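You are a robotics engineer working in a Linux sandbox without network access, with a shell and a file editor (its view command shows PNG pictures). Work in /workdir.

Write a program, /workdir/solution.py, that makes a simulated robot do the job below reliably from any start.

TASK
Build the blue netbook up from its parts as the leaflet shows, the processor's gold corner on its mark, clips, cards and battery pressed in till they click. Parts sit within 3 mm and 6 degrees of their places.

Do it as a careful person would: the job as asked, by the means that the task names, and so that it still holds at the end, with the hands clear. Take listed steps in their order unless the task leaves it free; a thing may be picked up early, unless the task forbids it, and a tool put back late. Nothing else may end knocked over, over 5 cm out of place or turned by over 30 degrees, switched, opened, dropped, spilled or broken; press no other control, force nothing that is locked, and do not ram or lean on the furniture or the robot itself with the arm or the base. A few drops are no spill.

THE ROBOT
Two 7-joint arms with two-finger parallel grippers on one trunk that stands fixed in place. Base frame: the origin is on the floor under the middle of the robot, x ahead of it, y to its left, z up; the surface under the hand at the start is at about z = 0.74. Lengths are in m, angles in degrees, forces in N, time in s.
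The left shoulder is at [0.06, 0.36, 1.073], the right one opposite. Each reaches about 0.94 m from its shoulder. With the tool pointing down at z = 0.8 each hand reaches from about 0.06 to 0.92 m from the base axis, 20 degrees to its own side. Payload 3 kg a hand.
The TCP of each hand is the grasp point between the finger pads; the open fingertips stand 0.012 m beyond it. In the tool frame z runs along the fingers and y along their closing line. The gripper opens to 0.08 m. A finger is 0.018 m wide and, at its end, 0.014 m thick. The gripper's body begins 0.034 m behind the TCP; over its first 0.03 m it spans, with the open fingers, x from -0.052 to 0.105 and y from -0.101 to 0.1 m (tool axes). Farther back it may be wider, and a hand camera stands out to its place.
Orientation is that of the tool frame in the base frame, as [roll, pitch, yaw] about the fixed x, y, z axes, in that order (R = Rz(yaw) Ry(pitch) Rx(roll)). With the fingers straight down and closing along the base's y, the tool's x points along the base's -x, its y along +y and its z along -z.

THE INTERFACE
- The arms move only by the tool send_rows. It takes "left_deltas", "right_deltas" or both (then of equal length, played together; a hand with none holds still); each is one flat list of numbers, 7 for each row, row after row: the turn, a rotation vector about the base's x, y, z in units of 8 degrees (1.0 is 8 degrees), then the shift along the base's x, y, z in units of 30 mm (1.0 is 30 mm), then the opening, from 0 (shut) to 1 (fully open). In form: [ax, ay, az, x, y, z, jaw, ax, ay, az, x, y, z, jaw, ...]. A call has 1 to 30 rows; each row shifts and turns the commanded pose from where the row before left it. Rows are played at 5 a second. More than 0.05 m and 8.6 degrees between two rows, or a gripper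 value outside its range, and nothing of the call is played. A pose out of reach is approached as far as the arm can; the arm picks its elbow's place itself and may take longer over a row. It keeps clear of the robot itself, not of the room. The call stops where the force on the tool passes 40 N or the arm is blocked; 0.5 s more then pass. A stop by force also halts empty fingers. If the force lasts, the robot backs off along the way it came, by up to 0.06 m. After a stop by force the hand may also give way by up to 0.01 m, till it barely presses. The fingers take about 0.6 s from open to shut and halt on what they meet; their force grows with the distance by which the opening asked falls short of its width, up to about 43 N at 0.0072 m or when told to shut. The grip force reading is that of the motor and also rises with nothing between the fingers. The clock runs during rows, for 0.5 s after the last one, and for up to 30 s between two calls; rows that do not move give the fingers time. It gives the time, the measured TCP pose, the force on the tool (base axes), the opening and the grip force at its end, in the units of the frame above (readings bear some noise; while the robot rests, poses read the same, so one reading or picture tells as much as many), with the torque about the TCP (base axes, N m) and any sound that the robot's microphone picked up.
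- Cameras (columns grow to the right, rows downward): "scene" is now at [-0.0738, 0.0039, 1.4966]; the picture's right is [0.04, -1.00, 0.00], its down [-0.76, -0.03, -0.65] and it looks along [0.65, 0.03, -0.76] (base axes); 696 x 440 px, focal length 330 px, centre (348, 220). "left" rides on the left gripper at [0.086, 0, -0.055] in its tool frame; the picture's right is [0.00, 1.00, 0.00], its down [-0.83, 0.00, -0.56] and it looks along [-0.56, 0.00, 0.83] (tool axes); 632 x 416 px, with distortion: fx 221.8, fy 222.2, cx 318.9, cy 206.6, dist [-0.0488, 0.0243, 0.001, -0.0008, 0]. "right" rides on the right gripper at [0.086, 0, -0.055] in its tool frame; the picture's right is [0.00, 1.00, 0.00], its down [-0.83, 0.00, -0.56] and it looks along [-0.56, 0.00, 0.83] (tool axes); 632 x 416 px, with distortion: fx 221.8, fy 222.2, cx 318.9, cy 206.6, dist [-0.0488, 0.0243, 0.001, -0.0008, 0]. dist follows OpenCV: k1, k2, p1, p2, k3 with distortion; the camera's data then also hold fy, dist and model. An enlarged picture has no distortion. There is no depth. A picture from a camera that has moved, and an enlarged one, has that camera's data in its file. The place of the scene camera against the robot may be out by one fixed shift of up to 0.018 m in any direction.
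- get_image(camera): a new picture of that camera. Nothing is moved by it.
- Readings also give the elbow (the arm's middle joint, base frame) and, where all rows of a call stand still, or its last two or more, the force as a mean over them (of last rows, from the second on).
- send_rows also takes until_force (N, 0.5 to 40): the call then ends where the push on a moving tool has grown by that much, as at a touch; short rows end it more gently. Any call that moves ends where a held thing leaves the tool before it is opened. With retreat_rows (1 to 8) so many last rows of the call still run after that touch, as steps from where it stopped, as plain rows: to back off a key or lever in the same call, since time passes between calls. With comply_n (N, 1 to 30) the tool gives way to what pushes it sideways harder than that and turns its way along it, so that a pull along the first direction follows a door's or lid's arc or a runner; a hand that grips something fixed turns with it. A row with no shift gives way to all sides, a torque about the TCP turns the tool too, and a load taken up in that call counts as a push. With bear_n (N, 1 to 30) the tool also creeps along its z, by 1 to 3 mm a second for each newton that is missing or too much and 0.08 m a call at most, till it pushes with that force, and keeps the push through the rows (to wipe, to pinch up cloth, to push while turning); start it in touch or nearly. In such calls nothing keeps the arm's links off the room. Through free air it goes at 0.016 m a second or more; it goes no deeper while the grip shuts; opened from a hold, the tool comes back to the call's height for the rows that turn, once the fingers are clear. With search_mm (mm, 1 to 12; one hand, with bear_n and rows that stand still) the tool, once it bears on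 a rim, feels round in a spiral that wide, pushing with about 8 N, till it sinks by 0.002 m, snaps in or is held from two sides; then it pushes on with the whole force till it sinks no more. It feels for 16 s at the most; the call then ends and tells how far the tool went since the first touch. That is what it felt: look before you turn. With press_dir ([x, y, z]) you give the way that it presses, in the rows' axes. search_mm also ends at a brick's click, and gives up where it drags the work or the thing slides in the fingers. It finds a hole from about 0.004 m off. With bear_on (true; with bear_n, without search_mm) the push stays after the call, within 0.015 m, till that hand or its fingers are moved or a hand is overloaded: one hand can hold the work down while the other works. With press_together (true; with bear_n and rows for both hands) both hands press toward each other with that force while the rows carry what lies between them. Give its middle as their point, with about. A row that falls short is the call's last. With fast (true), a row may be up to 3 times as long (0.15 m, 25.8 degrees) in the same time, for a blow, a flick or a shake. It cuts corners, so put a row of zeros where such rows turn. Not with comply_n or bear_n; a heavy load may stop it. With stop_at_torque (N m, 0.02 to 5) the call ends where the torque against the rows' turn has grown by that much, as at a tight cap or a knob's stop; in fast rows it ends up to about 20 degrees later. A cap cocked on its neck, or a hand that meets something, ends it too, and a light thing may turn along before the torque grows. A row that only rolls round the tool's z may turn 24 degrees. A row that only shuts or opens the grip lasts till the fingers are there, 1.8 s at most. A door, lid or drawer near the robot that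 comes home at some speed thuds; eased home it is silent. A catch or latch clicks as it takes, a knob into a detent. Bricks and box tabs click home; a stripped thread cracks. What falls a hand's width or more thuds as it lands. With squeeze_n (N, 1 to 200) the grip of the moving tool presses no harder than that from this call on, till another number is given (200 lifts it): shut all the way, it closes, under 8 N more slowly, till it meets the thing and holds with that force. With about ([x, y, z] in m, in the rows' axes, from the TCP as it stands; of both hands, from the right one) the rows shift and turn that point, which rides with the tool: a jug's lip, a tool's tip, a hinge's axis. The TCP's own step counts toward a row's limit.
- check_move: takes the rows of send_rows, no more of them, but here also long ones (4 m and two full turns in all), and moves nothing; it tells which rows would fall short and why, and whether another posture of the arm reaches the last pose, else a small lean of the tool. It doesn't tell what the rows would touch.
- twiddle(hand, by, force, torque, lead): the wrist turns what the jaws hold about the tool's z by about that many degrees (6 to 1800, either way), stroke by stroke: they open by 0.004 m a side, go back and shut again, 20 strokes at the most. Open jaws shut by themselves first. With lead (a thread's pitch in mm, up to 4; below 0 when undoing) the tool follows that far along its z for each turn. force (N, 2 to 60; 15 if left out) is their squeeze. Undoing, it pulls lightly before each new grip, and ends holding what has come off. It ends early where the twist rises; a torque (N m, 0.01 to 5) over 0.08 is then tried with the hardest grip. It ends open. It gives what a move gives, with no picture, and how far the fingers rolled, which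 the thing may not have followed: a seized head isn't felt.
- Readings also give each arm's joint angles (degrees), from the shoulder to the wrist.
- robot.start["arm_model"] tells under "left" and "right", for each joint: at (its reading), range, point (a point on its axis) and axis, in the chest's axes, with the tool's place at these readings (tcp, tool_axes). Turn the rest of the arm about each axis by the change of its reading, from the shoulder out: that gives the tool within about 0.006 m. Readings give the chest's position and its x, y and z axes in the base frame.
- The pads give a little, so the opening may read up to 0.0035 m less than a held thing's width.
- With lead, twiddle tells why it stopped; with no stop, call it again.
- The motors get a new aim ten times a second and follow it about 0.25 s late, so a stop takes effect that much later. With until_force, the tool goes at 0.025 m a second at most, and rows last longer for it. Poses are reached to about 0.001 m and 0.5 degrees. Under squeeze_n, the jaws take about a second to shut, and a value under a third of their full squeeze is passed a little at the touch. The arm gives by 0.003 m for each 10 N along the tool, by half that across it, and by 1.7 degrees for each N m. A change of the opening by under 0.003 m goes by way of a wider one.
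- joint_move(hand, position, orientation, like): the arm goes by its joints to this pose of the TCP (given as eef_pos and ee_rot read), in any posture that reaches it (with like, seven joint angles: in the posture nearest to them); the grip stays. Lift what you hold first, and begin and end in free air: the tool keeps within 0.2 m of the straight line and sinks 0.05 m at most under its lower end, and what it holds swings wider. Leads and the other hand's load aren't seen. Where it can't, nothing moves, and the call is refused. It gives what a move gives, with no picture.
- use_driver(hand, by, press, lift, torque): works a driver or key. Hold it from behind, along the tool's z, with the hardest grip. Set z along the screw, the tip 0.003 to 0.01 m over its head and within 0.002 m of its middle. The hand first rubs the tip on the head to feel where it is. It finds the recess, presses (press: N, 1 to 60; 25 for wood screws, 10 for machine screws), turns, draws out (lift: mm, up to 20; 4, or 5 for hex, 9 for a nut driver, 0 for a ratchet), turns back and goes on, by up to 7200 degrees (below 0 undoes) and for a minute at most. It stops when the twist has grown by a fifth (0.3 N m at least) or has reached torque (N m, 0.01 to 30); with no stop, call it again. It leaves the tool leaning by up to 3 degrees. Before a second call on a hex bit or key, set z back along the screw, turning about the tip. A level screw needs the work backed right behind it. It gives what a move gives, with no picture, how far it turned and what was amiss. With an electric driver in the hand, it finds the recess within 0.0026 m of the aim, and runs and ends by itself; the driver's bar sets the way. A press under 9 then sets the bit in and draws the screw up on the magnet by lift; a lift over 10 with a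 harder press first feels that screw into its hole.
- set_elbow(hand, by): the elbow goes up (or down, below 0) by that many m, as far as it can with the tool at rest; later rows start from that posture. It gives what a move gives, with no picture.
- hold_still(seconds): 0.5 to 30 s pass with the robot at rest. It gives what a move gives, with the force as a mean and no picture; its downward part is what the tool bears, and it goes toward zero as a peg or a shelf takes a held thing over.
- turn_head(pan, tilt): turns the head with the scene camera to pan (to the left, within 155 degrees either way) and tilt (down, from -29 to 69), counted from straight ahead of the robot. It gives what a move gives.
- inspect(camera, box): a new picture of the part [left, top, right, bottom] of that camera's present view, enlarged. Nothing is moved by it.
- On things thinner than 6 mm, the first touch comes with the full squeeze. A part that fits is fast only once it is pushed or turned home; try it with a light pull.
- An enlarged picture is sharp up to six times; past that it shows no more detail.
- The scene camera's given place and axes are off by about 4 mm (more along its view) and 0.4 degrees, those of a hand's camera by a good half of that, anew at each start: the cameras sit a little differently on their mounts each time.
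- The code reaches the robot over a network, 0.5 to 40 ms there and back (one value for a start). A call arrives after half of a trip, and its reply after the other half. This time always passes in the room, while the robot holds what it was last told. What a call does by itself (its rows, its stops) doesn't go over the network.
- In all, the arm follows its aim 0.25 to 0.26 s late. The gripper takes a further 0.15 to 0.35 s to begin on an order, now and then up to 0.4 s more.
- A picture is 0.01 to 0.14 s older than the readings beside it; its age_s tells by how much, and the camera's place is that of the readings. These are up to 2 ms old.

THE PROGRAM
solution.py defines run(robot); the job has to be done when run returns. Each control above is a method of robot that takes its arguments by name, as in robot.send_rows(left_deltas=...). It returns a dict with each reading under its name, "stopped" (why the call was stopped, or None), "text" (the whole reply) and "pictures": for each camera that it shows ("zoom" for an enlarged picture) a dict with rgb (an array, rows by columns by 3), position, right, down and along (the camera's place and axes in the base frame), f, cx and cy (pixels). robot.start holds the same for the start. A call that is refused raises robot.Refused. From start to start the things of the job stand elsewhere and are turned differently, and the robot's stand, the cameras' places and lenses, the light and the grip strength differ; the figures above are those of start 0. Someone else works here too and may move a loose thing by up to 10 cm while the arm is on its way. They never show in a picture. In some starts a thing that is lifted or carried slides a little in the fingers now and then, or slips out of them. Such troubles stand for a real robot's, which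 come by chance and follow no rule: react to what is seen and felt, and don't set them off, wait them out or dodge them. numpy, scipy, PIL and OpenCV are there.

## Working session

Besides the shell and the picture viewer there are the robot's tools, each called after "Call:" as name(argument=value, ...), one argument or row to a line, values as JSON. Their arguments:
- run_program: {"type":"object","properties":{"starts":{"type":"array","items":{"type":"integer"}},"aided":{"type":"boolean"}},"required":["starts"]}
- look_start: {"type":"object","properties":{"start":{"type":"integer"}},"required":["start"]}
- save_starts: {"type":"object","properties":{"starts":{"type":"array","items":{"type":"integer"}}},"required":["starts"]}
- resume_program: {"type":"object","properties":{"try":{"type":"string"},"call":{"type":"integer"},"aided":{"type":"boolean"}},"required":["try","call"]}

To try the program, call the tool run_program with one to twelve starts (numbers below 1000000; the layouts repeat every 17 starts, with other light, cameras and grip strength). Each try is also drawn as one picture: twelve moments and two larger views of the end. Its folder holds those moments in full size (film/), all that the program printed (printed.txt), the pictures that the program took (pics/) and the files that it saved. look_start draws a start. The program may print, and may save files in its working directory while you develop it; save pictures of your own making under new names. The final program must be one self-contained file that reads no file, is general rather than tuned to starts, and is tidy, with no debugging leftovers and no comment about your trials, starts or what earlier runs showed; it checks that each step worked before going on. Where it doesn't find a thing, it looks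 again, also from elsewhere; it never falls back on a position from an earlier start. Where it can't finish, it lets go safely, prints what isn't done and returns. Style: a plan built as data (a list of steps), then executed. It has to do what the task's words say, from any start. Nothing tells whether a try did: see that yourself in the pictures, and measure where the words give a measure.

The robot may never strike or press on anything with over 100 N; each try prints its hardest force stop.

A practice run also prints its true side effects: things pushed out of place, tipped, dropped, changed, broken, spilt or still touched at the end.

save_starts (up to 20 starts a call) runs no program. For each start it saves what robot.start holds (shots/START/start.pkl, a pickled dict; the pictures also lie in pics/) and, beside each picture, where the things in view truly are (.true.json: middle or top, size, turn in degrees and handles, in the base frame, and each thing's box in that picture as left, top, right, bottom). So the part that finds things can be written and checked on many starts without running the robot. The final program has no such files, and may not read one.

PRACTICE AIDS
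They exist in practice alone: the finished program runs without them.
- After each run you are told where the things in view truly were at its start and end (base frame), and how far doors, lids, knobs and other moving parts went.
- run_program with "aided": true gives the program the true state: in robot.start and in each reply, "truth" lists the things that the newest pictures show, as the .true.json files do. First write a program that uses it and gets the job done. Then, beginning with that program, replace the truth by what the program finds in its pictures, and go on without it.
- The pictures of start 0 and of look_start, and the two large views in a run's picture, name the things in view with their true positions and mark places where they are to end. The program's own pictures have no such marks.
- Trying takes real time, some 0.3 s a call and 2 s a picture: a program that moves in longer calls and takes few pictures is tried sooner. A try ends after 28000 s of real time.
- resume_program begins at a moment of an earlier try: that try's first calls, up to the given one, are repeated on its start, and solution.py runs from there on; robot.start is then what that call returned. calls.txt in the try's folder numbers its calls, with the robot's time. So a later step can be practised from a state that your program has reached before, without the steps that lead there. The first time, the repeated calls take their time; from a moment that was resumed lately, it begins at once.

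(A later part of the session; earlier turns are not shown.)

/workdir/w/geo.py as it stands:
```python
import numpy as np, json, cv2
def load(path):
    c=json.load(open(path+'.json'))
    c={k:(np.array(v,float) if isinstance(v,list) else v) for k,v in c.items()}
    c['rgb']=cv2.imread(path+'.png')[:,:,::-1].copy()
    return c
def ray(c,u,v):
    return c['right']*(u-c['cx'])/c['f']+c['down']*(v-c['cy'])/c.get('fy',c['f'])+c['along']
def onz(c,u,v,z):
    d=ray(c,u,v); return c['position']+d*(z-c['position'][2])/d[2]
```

View /workdir/w/a.png

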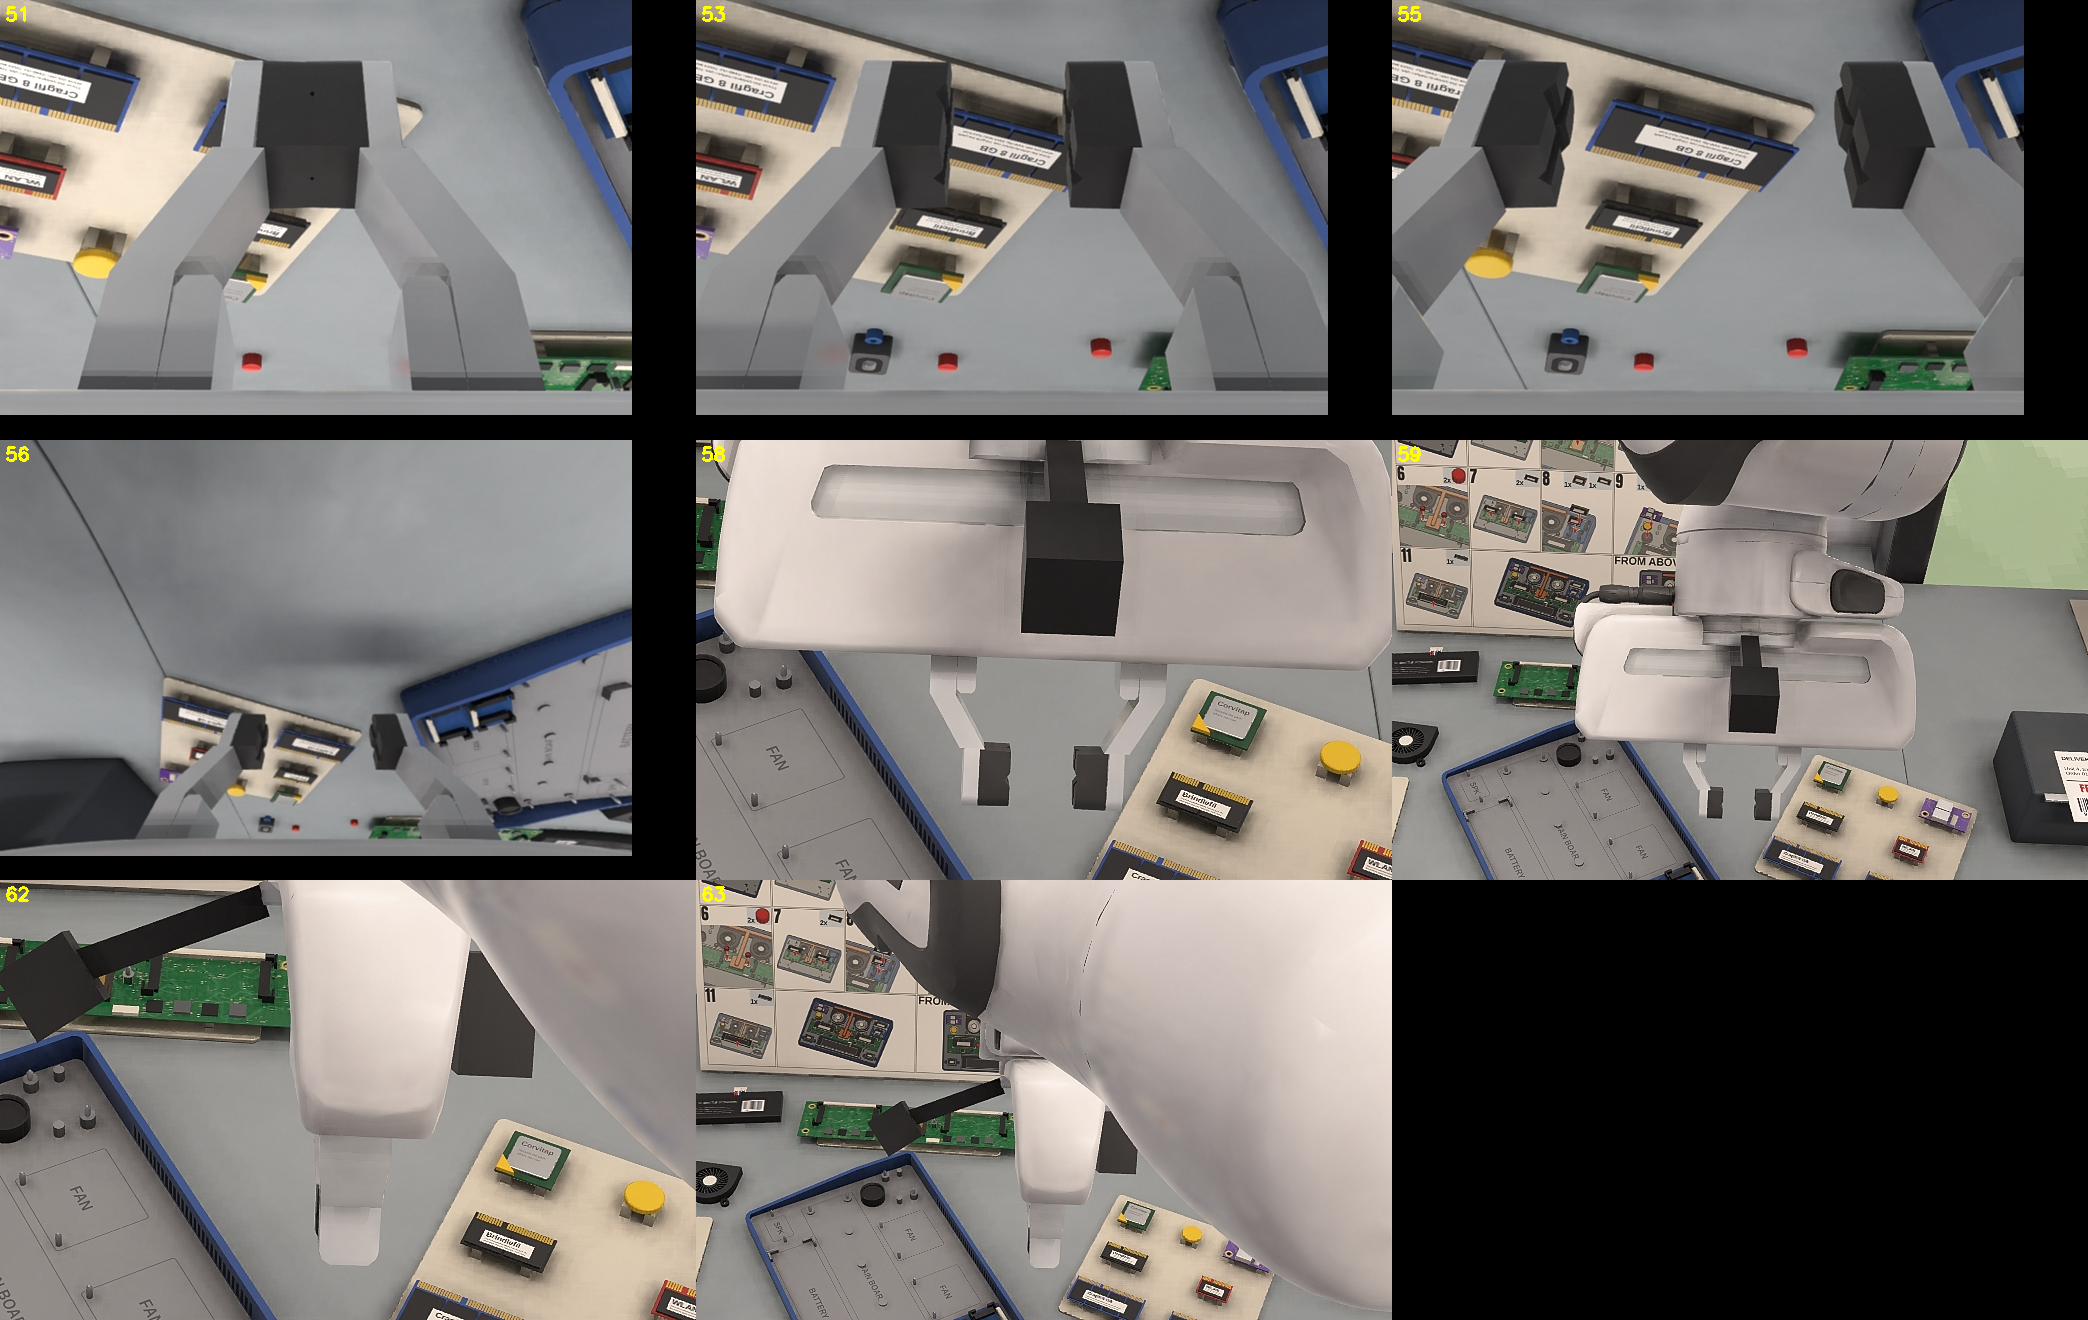

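```bash
cd /workdir; cat > w/ba.py <<'EOF'
import sys,glob,pickle; sys.path.insert(0,'/workdir/w')
from geo import *
from scipy.spatial.transform import Rotation as Rot
from scipy.optimize import least_squares
def axes(c): 
    A=np.stack([c['right'],c['down'],c['along']],1); u,_,v=np.linalg.svd(A); return u@v
def corr(c,h):
    A=axes(c); return A@Rot.from_rotvec(h[3:6]).as_matrix(), c['position']+A@h[:3]
def proj(c,h,P):
    A,p=corr(c,h); q=(P-p)@A
    return np.stack([c['cx']-.5+c['f']*q[...,0]/q[...,2],c['cy']-.5+c['f']*q[...,1]/q[...,2]],-1)
def back(c,h,uv,z):
    A,p=corr(c,h); uv=np.atleast_2d(uv).astype(float)
    d=np.c_[(uv[:,0]+.5-c['cx'])/c['f'],(uv[:,1]+.5-c['cy'])/c['f'],np.ones(len(uv))]@A.T
    return p+d*((z-p[2])/d[:,2])[:,None]
def tri(cs,h,uvs):
    M=np.zeros((3,3));b=np.zeros(3)
    for c,uv in zip(cs,uvs):
        A,p=corr(c,h); d=A@[(uv[0]+.5-c['cx'])/c['f'],(uv[1]+.5-c['cy'])/c['f'],1]; d/=np.linalg.norm(d)
        N=np.eye(3)-np.outer(d,d); M+=N;b+=N@p
    return np.linalg.solve(M,b)
def pics(run):
    return {int(f.split('/')[-1][:3]):load(f[:-4]) for f in sorted(glob.glob(f'/workdir/runs/{run}*/pics/*_zoom.png'))}
if __name__=='__main__':
    P=pics('004'); out={}
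    for name,ids in (('left',[i for i in P if i<=70]),('right',[i for i in P if i>70])):
        h=np.zeros(6); F={}
        sift=cv2.SIFT_create(contrastThreshold=0.015)
        for i in ids:
            c=P[i]; ctr=back(c,h,[316,208],0.748)[0]; s=5000.
            g=np.stack(np.meshgrid(np.arange(-400,400)/s+ctr[0],-np.arange(-400,400)/s+ctr[1]),-1); G=np.concatenate([g,np.full((800,800,1),0.748)],-1)
            m=proj(c,h,G).astype(np.float32)
            im=cv2.remap(cv2.cvtColor(c['rgb'],cv2.COLOR_RGB2GRAY),m[...,0],m[...,1],cv2.INTER_CUBIC)
            ok=cv2.erode(((m[...,0]>0)&(m[...,0]<631)&(m[...,1]>0)&(m[...,1]<414)).astype(np.uint8),np.ones((15,15)))
            k,d=sift.detectAndCompute(im,ok)
            if d is None: continue
            xy=np.array([p.pt for p in k])-0.25; W=np.c_[(xy[:,0]-400)/s+ctr[0],-(xy[:,1]-400)/s+ctr[1],np.full(len(xy),.748)]
            F[i]=(W,proj(c,h,W),d,np.array([p.size for p in k]))
        M=[]
        for i in F:
            for j in F:
                if j<=i or np.linalg.norm(P[i]['position']-P[j]['position'])<0.03: continue
                if len(F[j][2])<2: continue
                ms=[(a.queryIdx,a.trainIdx) for a,b in cv2.BFMatcher().knnMatch(F[i][2],F[j][2],2) if a.distance<0.7*b.distance and np.linalg.norm(F[i][0][a.queryIdx]-F[j][0][a.trainIdx])<0.012 and F[i][3][a.queryIdx]<20]
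                if len(ms)>=3:
                    ms=np.array(ms)[:40]; M.append((i,j,F[i][1][ms[:,0]],F[j][1][ms[:,1]])); 
        print([(i,j,len(a)) for i,j,a,b in M])
        def res(h,ret=False):
            r=[];Z=[]
            for i,j,a,b in M:
                pa=corr(P[i],h)[1];pb=corr(P[j],h)[1]
                da=back(P[i],h,a,.74)-pa;db=back(P[j],h,b,.74)-pb
                n=np.cross(da,db); nn=np.linalg.norm(n,axis=1,keepdims=True); r.append((n/nn)@(pa-pb)*1000)
                t=np.einsum('ij,ij->i',np.cross(pb-pa,db),n)/nn[:,0]**2; Z.append(pa[2]+t*da[:,2])
            if ret: return r,Z
            return np.concatenate(r+[h[:3]*20,h[3:]*10])
        s=least_squares(res,h,loss='soft_l1',f_scale=0.1,x_scale=1e-3); s=least_squares(res,s.x,loss='cauchy',f_scale=0.1,x_scale=1e-3)
        h=s.x; print(name,h[:3]*1000,np.degrees(h[3:]),np.median(np.abs(s.fun)),np.sqrt(np.diag(np.linalg.inv(s.jac.T@s.jac)))*0.1*1000)
        r,Z=res(h,True)
        for (i,j,a,b),rr,z in zip(M,r,Z): print(i,j,len(a),'%.2f %.2f z %.1f'%(np.median(rr),np.median(np.abs(rr)),np.median(z)*1000-740))
        out[name]=h
    pickle.dump(out,open('/workdir/w/he004.pkl','wb'))
EOF
python3 w/ba.py
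```

```text
[(5, 14, 40), (5, 15, 32), (5, 16, 40), (5, 17, 5), (5, 19, 40), (5, 24, 40), (5, 25, 29), (5, 26, 36), (5, 27, 27), (5, 29, 40), (6, 14, 7), (6, 15, 40), (6, 16, 20), (6, 25, 38), (6, 26, 19), (7, 14, 13), (7, 15, 32), (7, 16, 28), (7, 17, 9), (7, 24, 7), (7, 25, 35), (7, 26, 30), (7, 27, 36), (8, 14, 12), (8, 16, 8), (8, 17, 15), (8, 24, 5), (8, 26, 18), (8, 27, 40), (9, 18, 35), (9, 28, 34), (9, 29, 3), (10, 14, 40), (10, 16, 40), (10, 19, 40), (10, 24, 40), (10, 26, 9), (10, 29, 40), (11, 20, 40), (11, 30, 40), (14, 24, 40), (14, 25, 21), (14, 26, 30), (14, 27, 32), (14, 28, 4), (14, 29, 40), (15, 24, 3), (15, 25, 40), (15, 26, 10), (16, 24, 36), (16, 25, 32), (16, 26, 40), (16, 27, 36), (16, 29, 38), (17, 27, 5), (18, 28, 38), (18, 29, 3), (19, 24, 40), (19, 26, 9), (19, 29, 40), (20, 26, 4), (20, 30, 40), (25, 42, 3), (33, 41, 40), (33, 42, 33), (33, 43, 40), (33, 44, 40), (34, 41, 5), (34, 42, 40), (34, 43, 24), (35, 41, 17), (35, 42, 30), (35, 43, 40), (35, 44, 34), (36, 41, 10), (36, 43, 28), (36, 44, 40), (37, 45, 40), (37, 50, 40), (37, 54, 11), (37, 56, 40), (45, 50, 40), (45, 54, 13), (45, 56, 40), (48, 54, 16), (49, 55, 9), (50, 54, 20), (50, 56, 40), (59, 70, 3), (64, 69, 5), (65, 69, 3), (65, 70, 3)]
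left [ 2.02213725 -0.22182255  0.57341603] [-0.1885186   0.03280086  0.16330979] 0.07096704126861393 [0.02931407 0.03943189 0.04943095 0.15485825 0.11172298 0.08772775]
5 14 40 0.03 0.04 z 9.7
5 15 32 0.04 0.07 z 9.7
5 16 40 0.05 0.06 z 9.7
5 17 5 -1.18 3.73 z 6.5
5 19 40 0.00 0.03 z 9.8
5 24 40 -0.02 0.02 z 9.8
5 25 29 -0.08 0.08 z 9.9
5 26 36 -0.10 0.10 z 9.9
5 27 27 -0.08 0.08 z 9.8
5 29 40 -0.07 0.08 z 9.7
6 14 7 0.01 0.01 z 9.8
6 15 40 0.00 0.01 z 9.8
6 16 20 -0.00 0.02 z 9.8
6 25 38 -0.07 0.08 z 10.0
6 26 19 -0.10 0.10 z 10.0
7 14 13 0.07 0.07 z 9.8
7 15 32 0.02 0.03 z 9.8
7 16 28 0.02 0.04 z 9.8
7 17 9 -0.18 0.18 z 6.7
7 24 7 -0.04 0.04 z 10.0
7 25 35 -0.07 0.07 z 10.0
7 26 30 -0.09 0.09 z 9.9
7 27 36 -0.06 0.07 z 9.8
8 14 12 0.09 0.09 z 9.9
8 16 8 0.03 0.03 z 9.8
8 17 15 0.01 1.26 z 9.9
8 24 5 -0.03 0.03 z 9.9
8 26 18 -0.08 0.09 z 9.9
8 27 40 -0.05 0.06 z 9.8
9 18 35 -0.11 0.11 z 9.9
9 28 34 -0.04 0.04 z 9.9
9 29 3 -2.74 2.74 z 10.1
10 14 40 -0.03 0.04 z 9.8
10 16 40 -0.02 0.03 z 9.8
10 19 40 -0.04 0.04 z 9.9
10 24 40 0.03 0.03 z 9.9
10 26 9 -0.06 0.07 z 9.9
10 29 40 -0.02 0.03 z 9.8
11 20 40 -0.02 0.03 z 10.0
11 30 40 0.06 0.06 z 9.7
14 24 40 0.04 0.05 z 9.8
14 25 21 0.05 0.05 z 10.0
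14 26 30 0.04 0.06 z 10.0
14 27 32 -0.01 0.03 z 9.9
14 28 4 1.48 2.43 z 8.8
14 29 40 -0.02 0.04 z 9.8
15 24 3 0.22 0.22 z 10.0
15 25 40 0.07 0.07 z 9.9
15 26 10 0.06 0.06 z 10.0
16 24 36 0.10 0.10 z 9.9
16 25 32 0.07 0.07 z 9.9
16 26 40 0.05 0.05 z 9.9
16 27 36 -0.01 0.02 z 9.9
16 29 38 -0.01 0.02 z 9.9
17 27 5 -0.08 0.08 z 9.9
18 28 38 -0.04 0.05 z 9.8
18 29 3 -0.09 0.09 z 9.7
19 24 40 -0.01 0.02 z 9.8
19 26 9 -0.06 0.06 z 9.9
19 29 40 -0.09 0.09 z 9.8
20 26 4 -0.65 1.02 z 10.8
20 30 40 -0.12 0.13 z 9.8
25 42 3 -2.18 2.18 z 5.2
33 41 40 0.48 0.49 z 11.9
33 42 33 0.41 0.41 z 11.9
33 43 40 0.53 0.53 z 11.9
33 44 40 0.51 0.51 z 11.8
34 41 5 0.14 0.14 z 14.3
34 42 40 0.12 0.12 z 12.5
34 43 24 0.17 0.17 z 12.6
35 41 17 -0.04 0.17 z 13.0
35 42 30 -0.16 0.16 z 12.7
35 43 40 -0.02 0.03 z 12.7
35 44 34 -0.01 0.02 z 12.7
36 41 10 0.03 0.03 z 12.4
36 43 28 0.03 0.03 z 12.5
36 44 40 0.15 0.16 z 12.4
37 45 40 0.64 0.64 z 10.8
37 50 40 -0.02 0.05 z 9.6
37 54 11 0.74 0.74 z 10.2
37 56 40 0.56 0.56 z 10.5
45 50 40 0.02 0.09 z 10.8
45 54 13 0.13 0.20 z 10.7
45 56 40 0.10 0.10 z 10.9
48 54 16 -0.13 1.35 z 8.8
49 55 9 0.48 1.53 z 3.6
50 54 20 0.02 0.10 z 11.0
50 56 40 0.01 0.06 z 10.9
59 70 3 -2.08 2.08 z 6.3
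64 69 5 -0.35 0.98 z 8.7
65 69 3 0.09 0.21 z 7.4
65 70 3 -0.05 1.03 z 8.5
[(75, 84, 40), (75, 85, 13), (75, 86, 26), (75, 87, 22), (75, 88, 17), (75, 89, 19), (75, 90, 23), (75, 94, 40), (75, 96, 4), (75, 97, 5), (75, 100, 22), (77, 86, 17), (77, 87, 14), (77, 90, 16), (77, 96, 15), (77, 97, 6), (78, 86, 9), (78, 87, 10), (78, 90, 9), (78, 96, 6), (78, 97, 4), (79, 84, 24), (79, 88, 40), (80, 84, 6), (80, 85, 40), (80, 89, 40), (80, 99, 3), (81, 84, 12), (81, 86, 35), (81, 87, 30), (81, 90, 40), (81, 94, 37), (81, 100, 40), (84, 94, 5), (86, 96, 3), (87, 97, 3), (89, 95, 5), (103, 109, 3)]
right [ -2.0659074    3.21305952 168.39347531] [10.6544994  -0.06809799 -0.08216203] 0.041768366289565984 [ 0.10408183  0.33969573  1.48267458 13.92374237  3.36357161  5.17513276]
75 84 40 0.04 0.04 z 10.8
75 85 13 0.02 0.02 z 9.5
75 86 26 0.03 0.03 z 9.2
75 87 22 0.04 0.04 z 8.1
75 88 17 0.04 0.04 z 10.8
75 89 19 0.03 0.03 z 9.5
75 90 23 0.04 0.04 z 9.5
75 94 40 -0.13 0.13 z 12.1
75 96 4 0.05 0.16 z 10.4
75 97 5 -0.18 0.18 z 9.4
75 100 22 0.04 0.04 z 11.9
77 86 17 0.01 0.01 z 8.1
77 87 14 0.03 0.03 z 8.1
77 90 16 0.02 0.02 z 8.2
77 96 15 0.11 0.11 z 11.4
77 97 6 0.09 0.09 z 11.4
78 86 9 -0.07 0.07 z 8.1
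78 87 10 -0.06 0.06 z 8.1
78 90 9 -0.06 0.06 z 8.1
78 96 6 0.07 0.07 z 11.4
78 97 4 0.05 0.05 z 11.3
79 84 24 -0.02 0.02 z 10.9
79 88 40 -0.02 0.02 z 10.9
80 84 6 -0.02 0.02 z 9.5
80 85 40 -0.03 0.03 z 9.6
80 89 40 -0.03 0.03 z 9.6
80 99 3 -0.72 0.72 z 8.5
81 84 12 -0.05 0.05 z 9.5
81 86 35 -0.06 0.06 z 9.5
81 87 30 -0.05 0.05 z 9.5
81 90 40 -0.05 0.05 z 9.6
81 94 37 -0.05 0.08 z 11.7
81 100 40 0.01 0.02 z 11.8
84 94 5 -1.16 1.16 z 8.2
86 96 3 -2.02 2.02 z 7.5
87 97 3 -2.51 2.51 z 7.6
89 95 5 0.15 0.15 z 8.6
103 109 3 -14.86 14.86 z 27.7
```

```bash
cd /workdir; python3 - <<'EOF'
s=open('w/ba.py').read()
s=s.replace("r.append((n/nn)@(pa-pb)*1000)","r.append((n/nn)@(pa-pb)*1000*0.2/np.linalg.norm(pa-pb))")
s=s.replace("h[:3]*20,h[3:]*10","h[:3]*50,h[3:]*25")
s=s.replace("if j<=i or","if 33 in (i,j) or 37 in (i,j) or j<=i or")
open('w/ba.py','w').write(s)
EOF
python3 w/ba.py | grep -v '^\[' | awk '/left|right/ || $1>70'
cat > w/ortho.py <<'EOF'
from ba import *
P=pics('004'); HE=pickle.load(open('/workdir/w/he004.pkl','rb'))
def he(i): return HE['left' if i<=70 else 'right']
def frame(x,y,z,yaw): 
    T=np.eye(4); T[:3,:3]=Rot.from_euler('z',yaw,degrees=True).as_matrix(); T[:3,3]=[x,y,z]; return T
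def loc(T,W): return (np.asarray(W)-T[:3,3])@T[:3,:3]*1000
def wor(T,L): return np.asarray(L)/1000@T[:3,:3].T+T[:3,3]
def ortho(i,T,z,box,s=10,grid=5,gain=1):
    x0,x1,y0,y1=box
    X,Y=np.meshgrid(np.arange(x0*s,x1*s)/s,np.arange(y1*s,y0*s,-1)/s)
    m=proj(P[i],he(i),wor(T,np.stack([X,Y,X*0+z],-1))).astype(np.float32)
    im=cv2.remap(P[i]['rgb'][:,:,::-1].copy(),m[...,0],m[...,1],cv2.INTER_CUBIC)
    im=(255*(im/255.)**(1/gain)).astype(np.uint8)
    o=im.copy()
    for x in range(int(np.ceil(x0/grid))*grid,x1,grid):
        u=int((x-x0)*s); cv2.line(o,(u,0),(u,im.shape[0]),(0,255,255),1); 
    for y in range(int(np.ceil(y0/grid))*grid,y1,grid):
        v=int((y1-y)*s); cv2.line(o,(0,v),(im.shape[1],v),(0,255,255),1); 
    im=cv2.addWeighted(im,.7,o,.3,0)
    for x in range(int(np.ceil(x0/grid))*grid,x1,grid): cv2.putText(im,str(x),(int((x-x0)*s)-10,12),0,.4,(0,0,255),1)
    for y in range(int(np.ceil(y0/grid))*grid,y1,grid): cv2.putText(im,str(y),(0,int((y1-y)*s)+4),0,.4,(0,0,255),1)
    cv2.putText(im,f'#{i} z={z}',(30,30),0,.5,(255,0,255),1)
    return im
def save(name,ims,cols):
    H=max(i.shape[0] for i in ims);W=max(i.shape[1] for i in ims)
    rows=-(-len(ims)//cols); g=np.zeros((rows*H,cols*W,3),np.uint8)
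    for k,im in enumerate(ims): g[k//cols*H:k//cols*H+im.shape[0],k%cols*W:k%cols*W+im.shape[1]]=im
    cv2.imwrite('/workdir/w/'+name+'.png',g)
def mp(k,u,v,cols=3,W=632,H=415):
    # montage pixel (rotated by 180) to picture pixel
    return (631-(u%W),414-(v%H))
EOF
cd w; python3 -c "
from ortho import *
T=frame(.514,.105,.74,-151)
save('a',[ortho(5,T,10,(-140,140,-100,100),6,10)],1)
"
```

```text
left [ 2.07115553 -0.23381857  0.55555573] [-0.19356746  0.02068043  0.17470806] 0.06794658252733815 [0.02611223 0.03897488 0.0464252  0.15369584 0.10104487 0.09372502]
right [ 1.40125877 -0.50211093  9.31536371] [ 0.38342584 -0.48873056  0.63456069] 0.05650239274377281 [0.09756635 0.18011692 0.59959914 0.97985875 0.52425271 1.08914478]
75 84 40 0.03 0.06 z 13.9
75 85 13 -0.02 0.08 z 14.1
75 86 26 -0.10 0.12 z 12.9
75 87 22 -0.07 0.08 z 11.5
75 88 17 0.03 0.08 z 14.1
75 89 19 0.03 0.12 z 14.1
75 90 23 -0.04 0.08 z 13.6
75 94 40 0.00 0.04 z 14.0
75 96 4 0.06 0.18 z 5.8
75 97 5 0.33 0.33 z 0.4
75 100 22 0.06 0.08 z 13.9
77 86 17 -0.00 0.09 z 11.5
77 87 14 0.03 0.04 z 11.5
77 90 16 0.09 0.18 z 11.5
77 96 15 0.02 0.04 z 11.9
77 97 6 -0.01 0.02 z 11.8
78 86 9 -0.10 0.10 z 11.6
78 87 10 -0.04 0.04 z 11.6
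78 90 9 -0.02 0.09 z 11.6
78 96 6 -0.03 0.05 z 11.8
78 97 4 -0.06 0.06 z 11.8
79 84 24 0.01 0.08 z 14.2
79 88 40 -0.01 0.04 z 14.2
80 84 6 0.11 0.11 z 14.1
80 85 40 -0.04 0.04 z 14.2
80 89 40 -0.04 0.05 z 14.2
80 99 3 0.34 0.34 z 8.7
81 84 12 0.03 0.05 z 13.6
81 86 35 -0.03 0.05 z 13.6
81 87 30 0.01 0.04 z 13.7
81 90 40 -0.01 0.02 z 13.6
81 94 37 0.07 0.11 z 12.5
81 100 40 -0.01 0.02 z 13.9
84 94 5 0.82 5.19 z 7.1
86 96 3 0.18 0.18 z 2.4
87 97 3 -5.35 5.35 z 5.4
89 95 5 4.06 4.06 z 11.8
103 109 3 0.02 0.78 z 9.0
```

View /workdir/w/a.png

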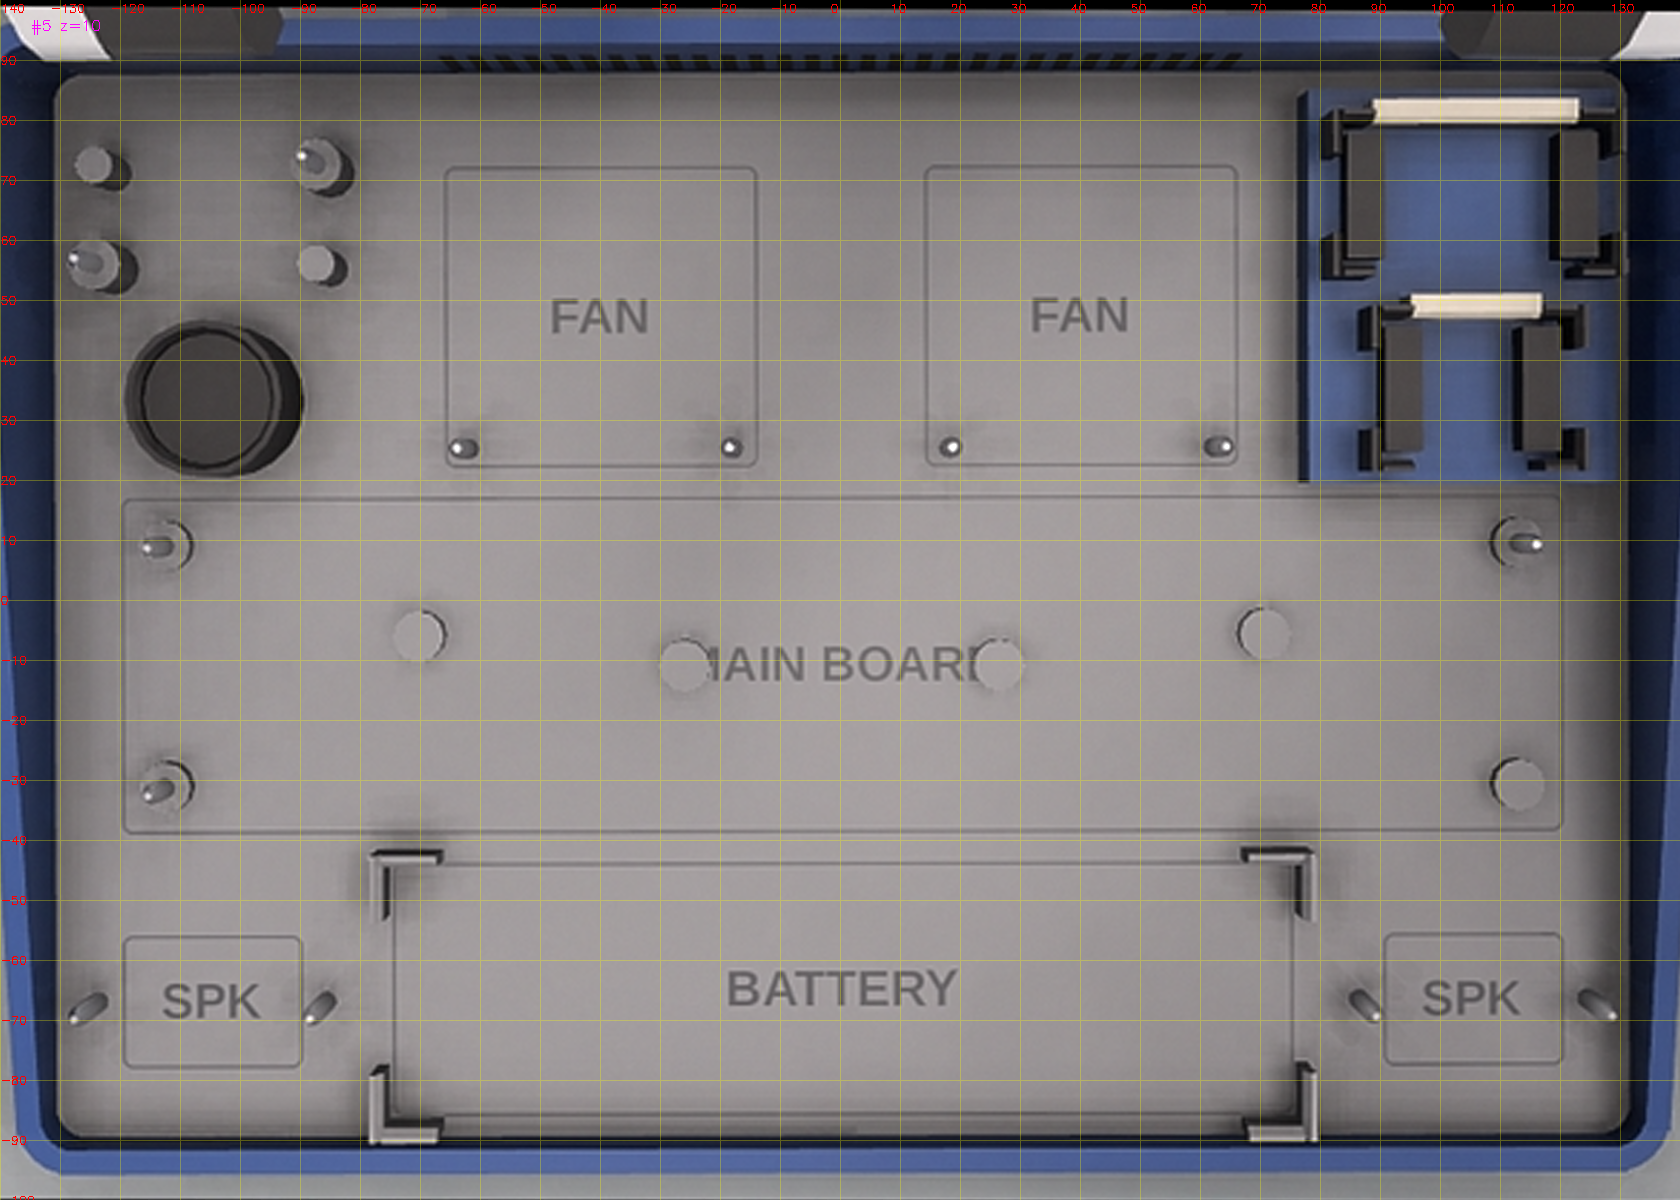

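```bash
cd /workdir/w; cat >> ortho.py <<'EOF'
def shift(T,x,y,z=0,yaw=0): return T@frame(x/1000,y/1000,z/1000,yaw)
TC=shift(frame(.514,.105,.74,-151),0.35,-0.7,-0.1,0.13)
def tr(T,*obs):
    # obs: (pic, z, x, y)
    W=tri([P[o[0]] for o in obs],he(obs[0][0]),[proj(P[o[0]],he(o[0]),wor(T,[o[2],o[3],o[1]])) for o in obs])
    return np.round(loc(T,W),2)
def campos(i,T): return np.round(loc(T,corr(P[i],he(i))[1]),1)
EOF
python3 -c "
from ortho import *
save('a',[ortho(i,TC,20,(72,136,14,96),10,5,1.8) for i in (8,17,27)],3)
save('b',[ortho(i,TC,18,(-136,-72,0,92),10,5,1.6) for i in (6,15,25)],3)
for i in (8,17,27): print(campos(i,TC))
"
```

```text
[ -1.2  21.2 254. ]
[140.3 -22.6 210.3]
[  -2.3 -156.2  180.3]
```

View /workdir/w/a.png

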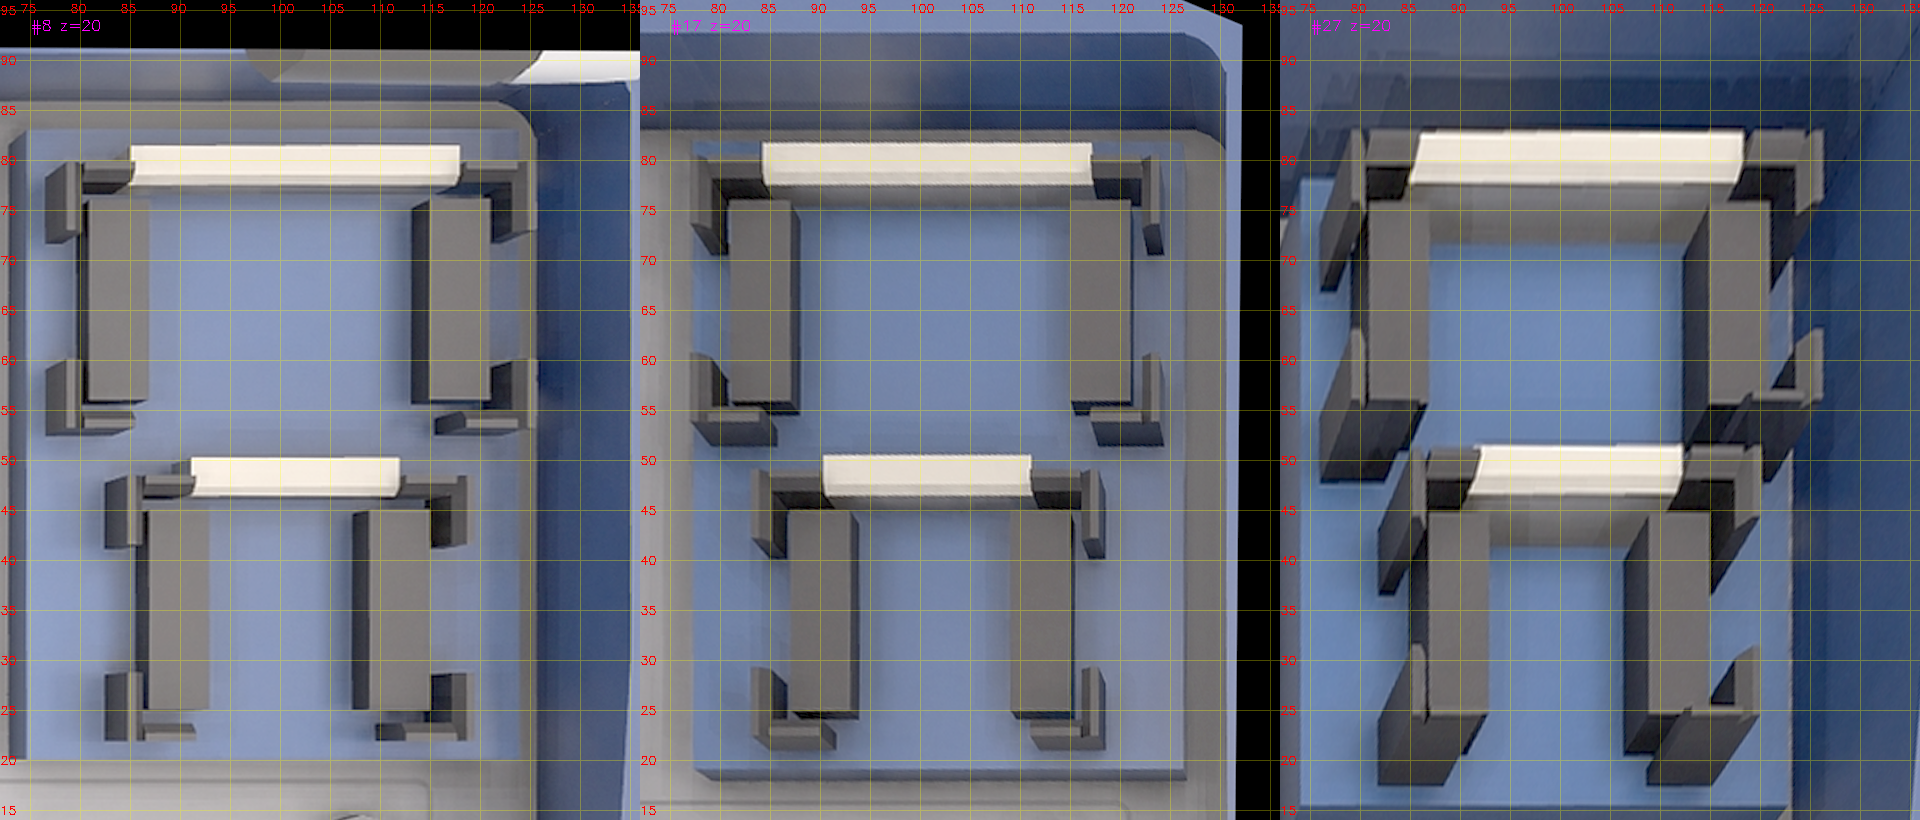

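View /workdir/w/b.png

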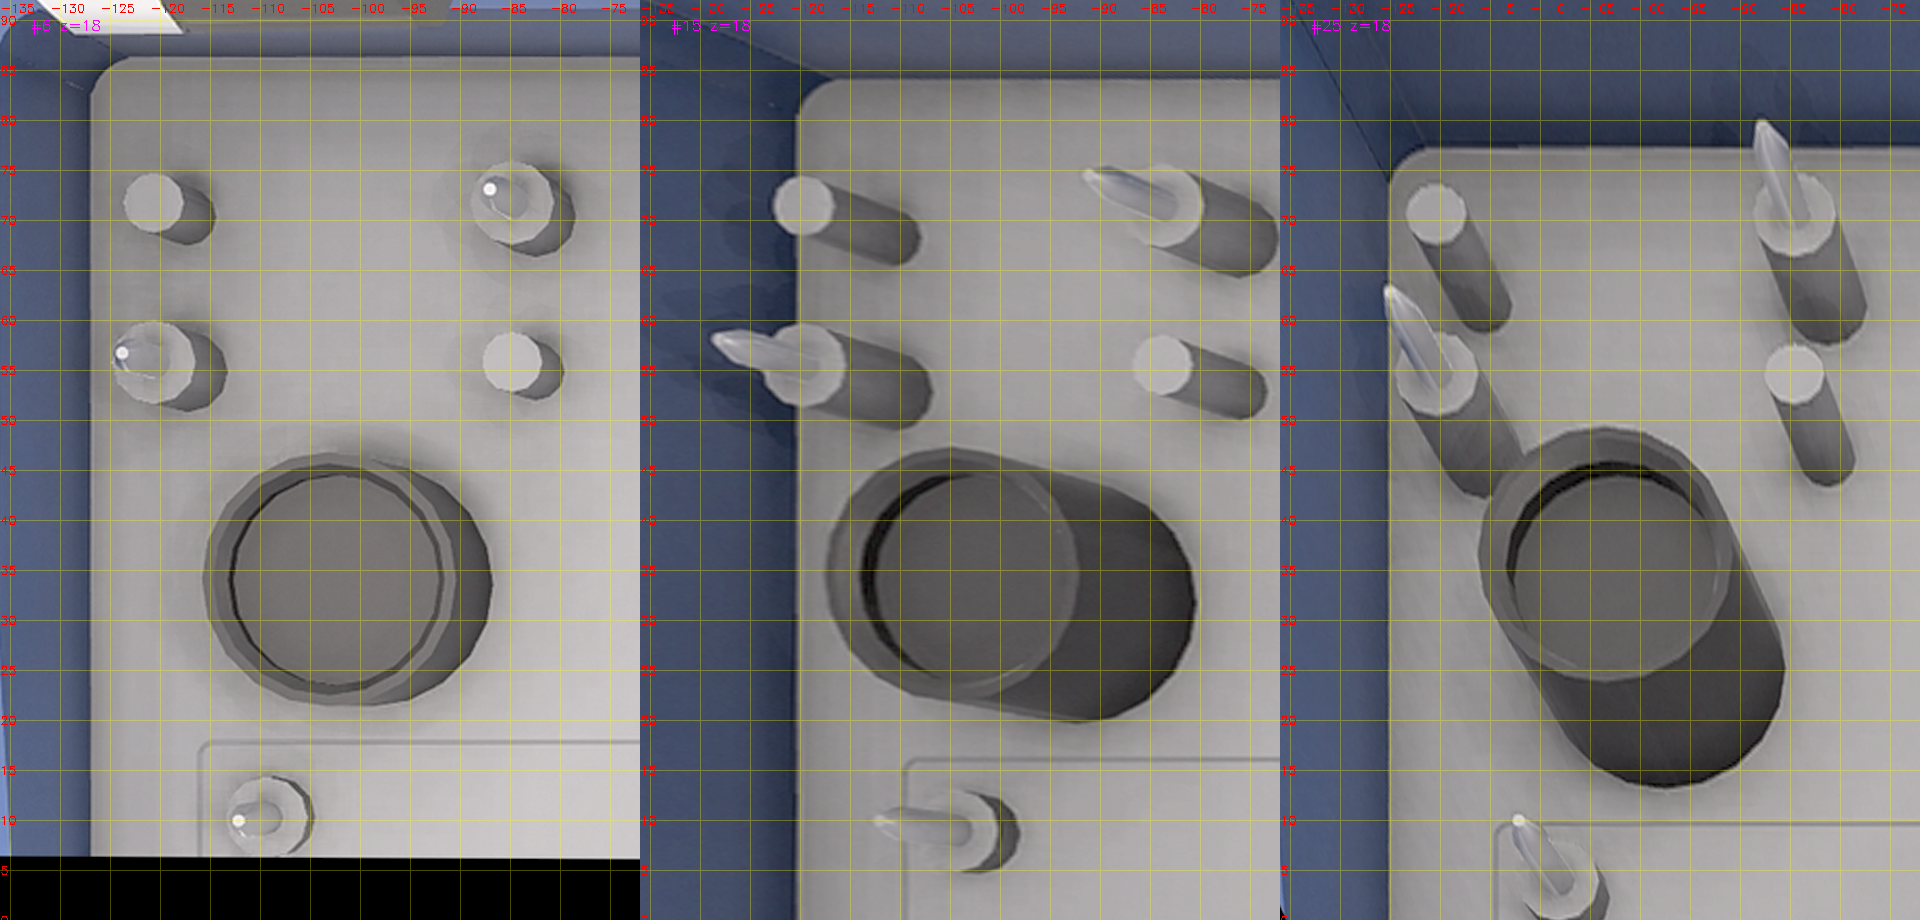

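```bash
cd /workdir/w; python3 -c "
from ortho import *
T=TC
print('conn top back-left',tr(T,(8,20,85.1,81.5),(17,20,84.2,81.7),(27,20,86,83)))
print('guide top outer FR',tr(T,(8,20,125.7,53),(17,20,124,53.3),(27,20,126.2,56)))
print('guide top outer BR',tr(T,(8,20,125.7,79.8),(17,20,124,80.3),(27,20,126.2,83)))
print('platform FL top',tr(T,(8,20,74.7,20.1),(17,20,77.2,19.1),(27,20,73.9,15.6)))
print('platform BL top',tr(T,(8,20,74.7,83),(17,20,77.2,81.8),(27,20,74,78.2)))
print('usb boss',tr(T,(6,18,-120.7,71.7),(15,18,-119.7,71.4),(25,18,-120.4,70.6)))
print('usb boss',tr(T,(6,18,-84.8,55.8),(15,18,-83.7,55.6),(25,18,-84.6,54.6)))
print('usb pin',tr(T,(6,18,-123.8,56.7),(15,18,-128.3,58),(25,18,-125,63)))
print('usb pin',tr(T,(6,18,-87,73.1),(15,18,-91.2,74.5),(25,18,-87.8,79.6)))
print('board pin',tr(T,(6,18,-112.2,10),(15,18,-112.1,10),(25,18,-112.2,10)))
print('cell rim',tr(T,(6,18,-103.1,34.1),(15,18,-104.8,34.7),(25,18,-103.5,36.7)))
TB=frame(.73,.097,.74,-92)
save('a',[ortho(i,TB,12.6,b,8,5,1.4) for i,b in ((36,(-125,-25,-33,33)),(35,(-50,50,-33,33)),(44,(-125,-25,-33,33)),(43,(-50,50,-33,33)),(34,(25,125,-33,33)),(42,(25,125,-33,33)))],2)
print([campos(i,TB) for i in (34,35,36,42)])
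save('b',[ortho(i,TC,10,(-140,-55,-98,-25),7,5,1.3) for i in (9,18,28)]+[ortho(i,TC,10,(55,140,-98,-25),7,5,1.3) for i in (11,20,30)],3)
"
```

```text
conn top back-left [84.8  80.95 21.45]
guide top outer FR [124.21  52.51  22.57]
guide top outer BR [124.2   79.07  22.59]
platform FL top [75.91 20.03 15.93]
platform BL top [75.92 84.   16.05]
usb boss [-121.13   71.92   17.01]
usb boss [-85.17  56.04  16.83]
usb pin [-121.04   55.88   23.24]
usb pin [-85.05  71.95  23.2 ]
board pin [-112.21   10.01   17.96]
cell rim [-102.11   34.03   20.19]
[array([-25.2, -61.3, 229.6]), array([-25.4, -61.3, 229.3]), array([-25.4, -61.1, 228.6]), array([   3.4, -168.8,  155.8])]
```

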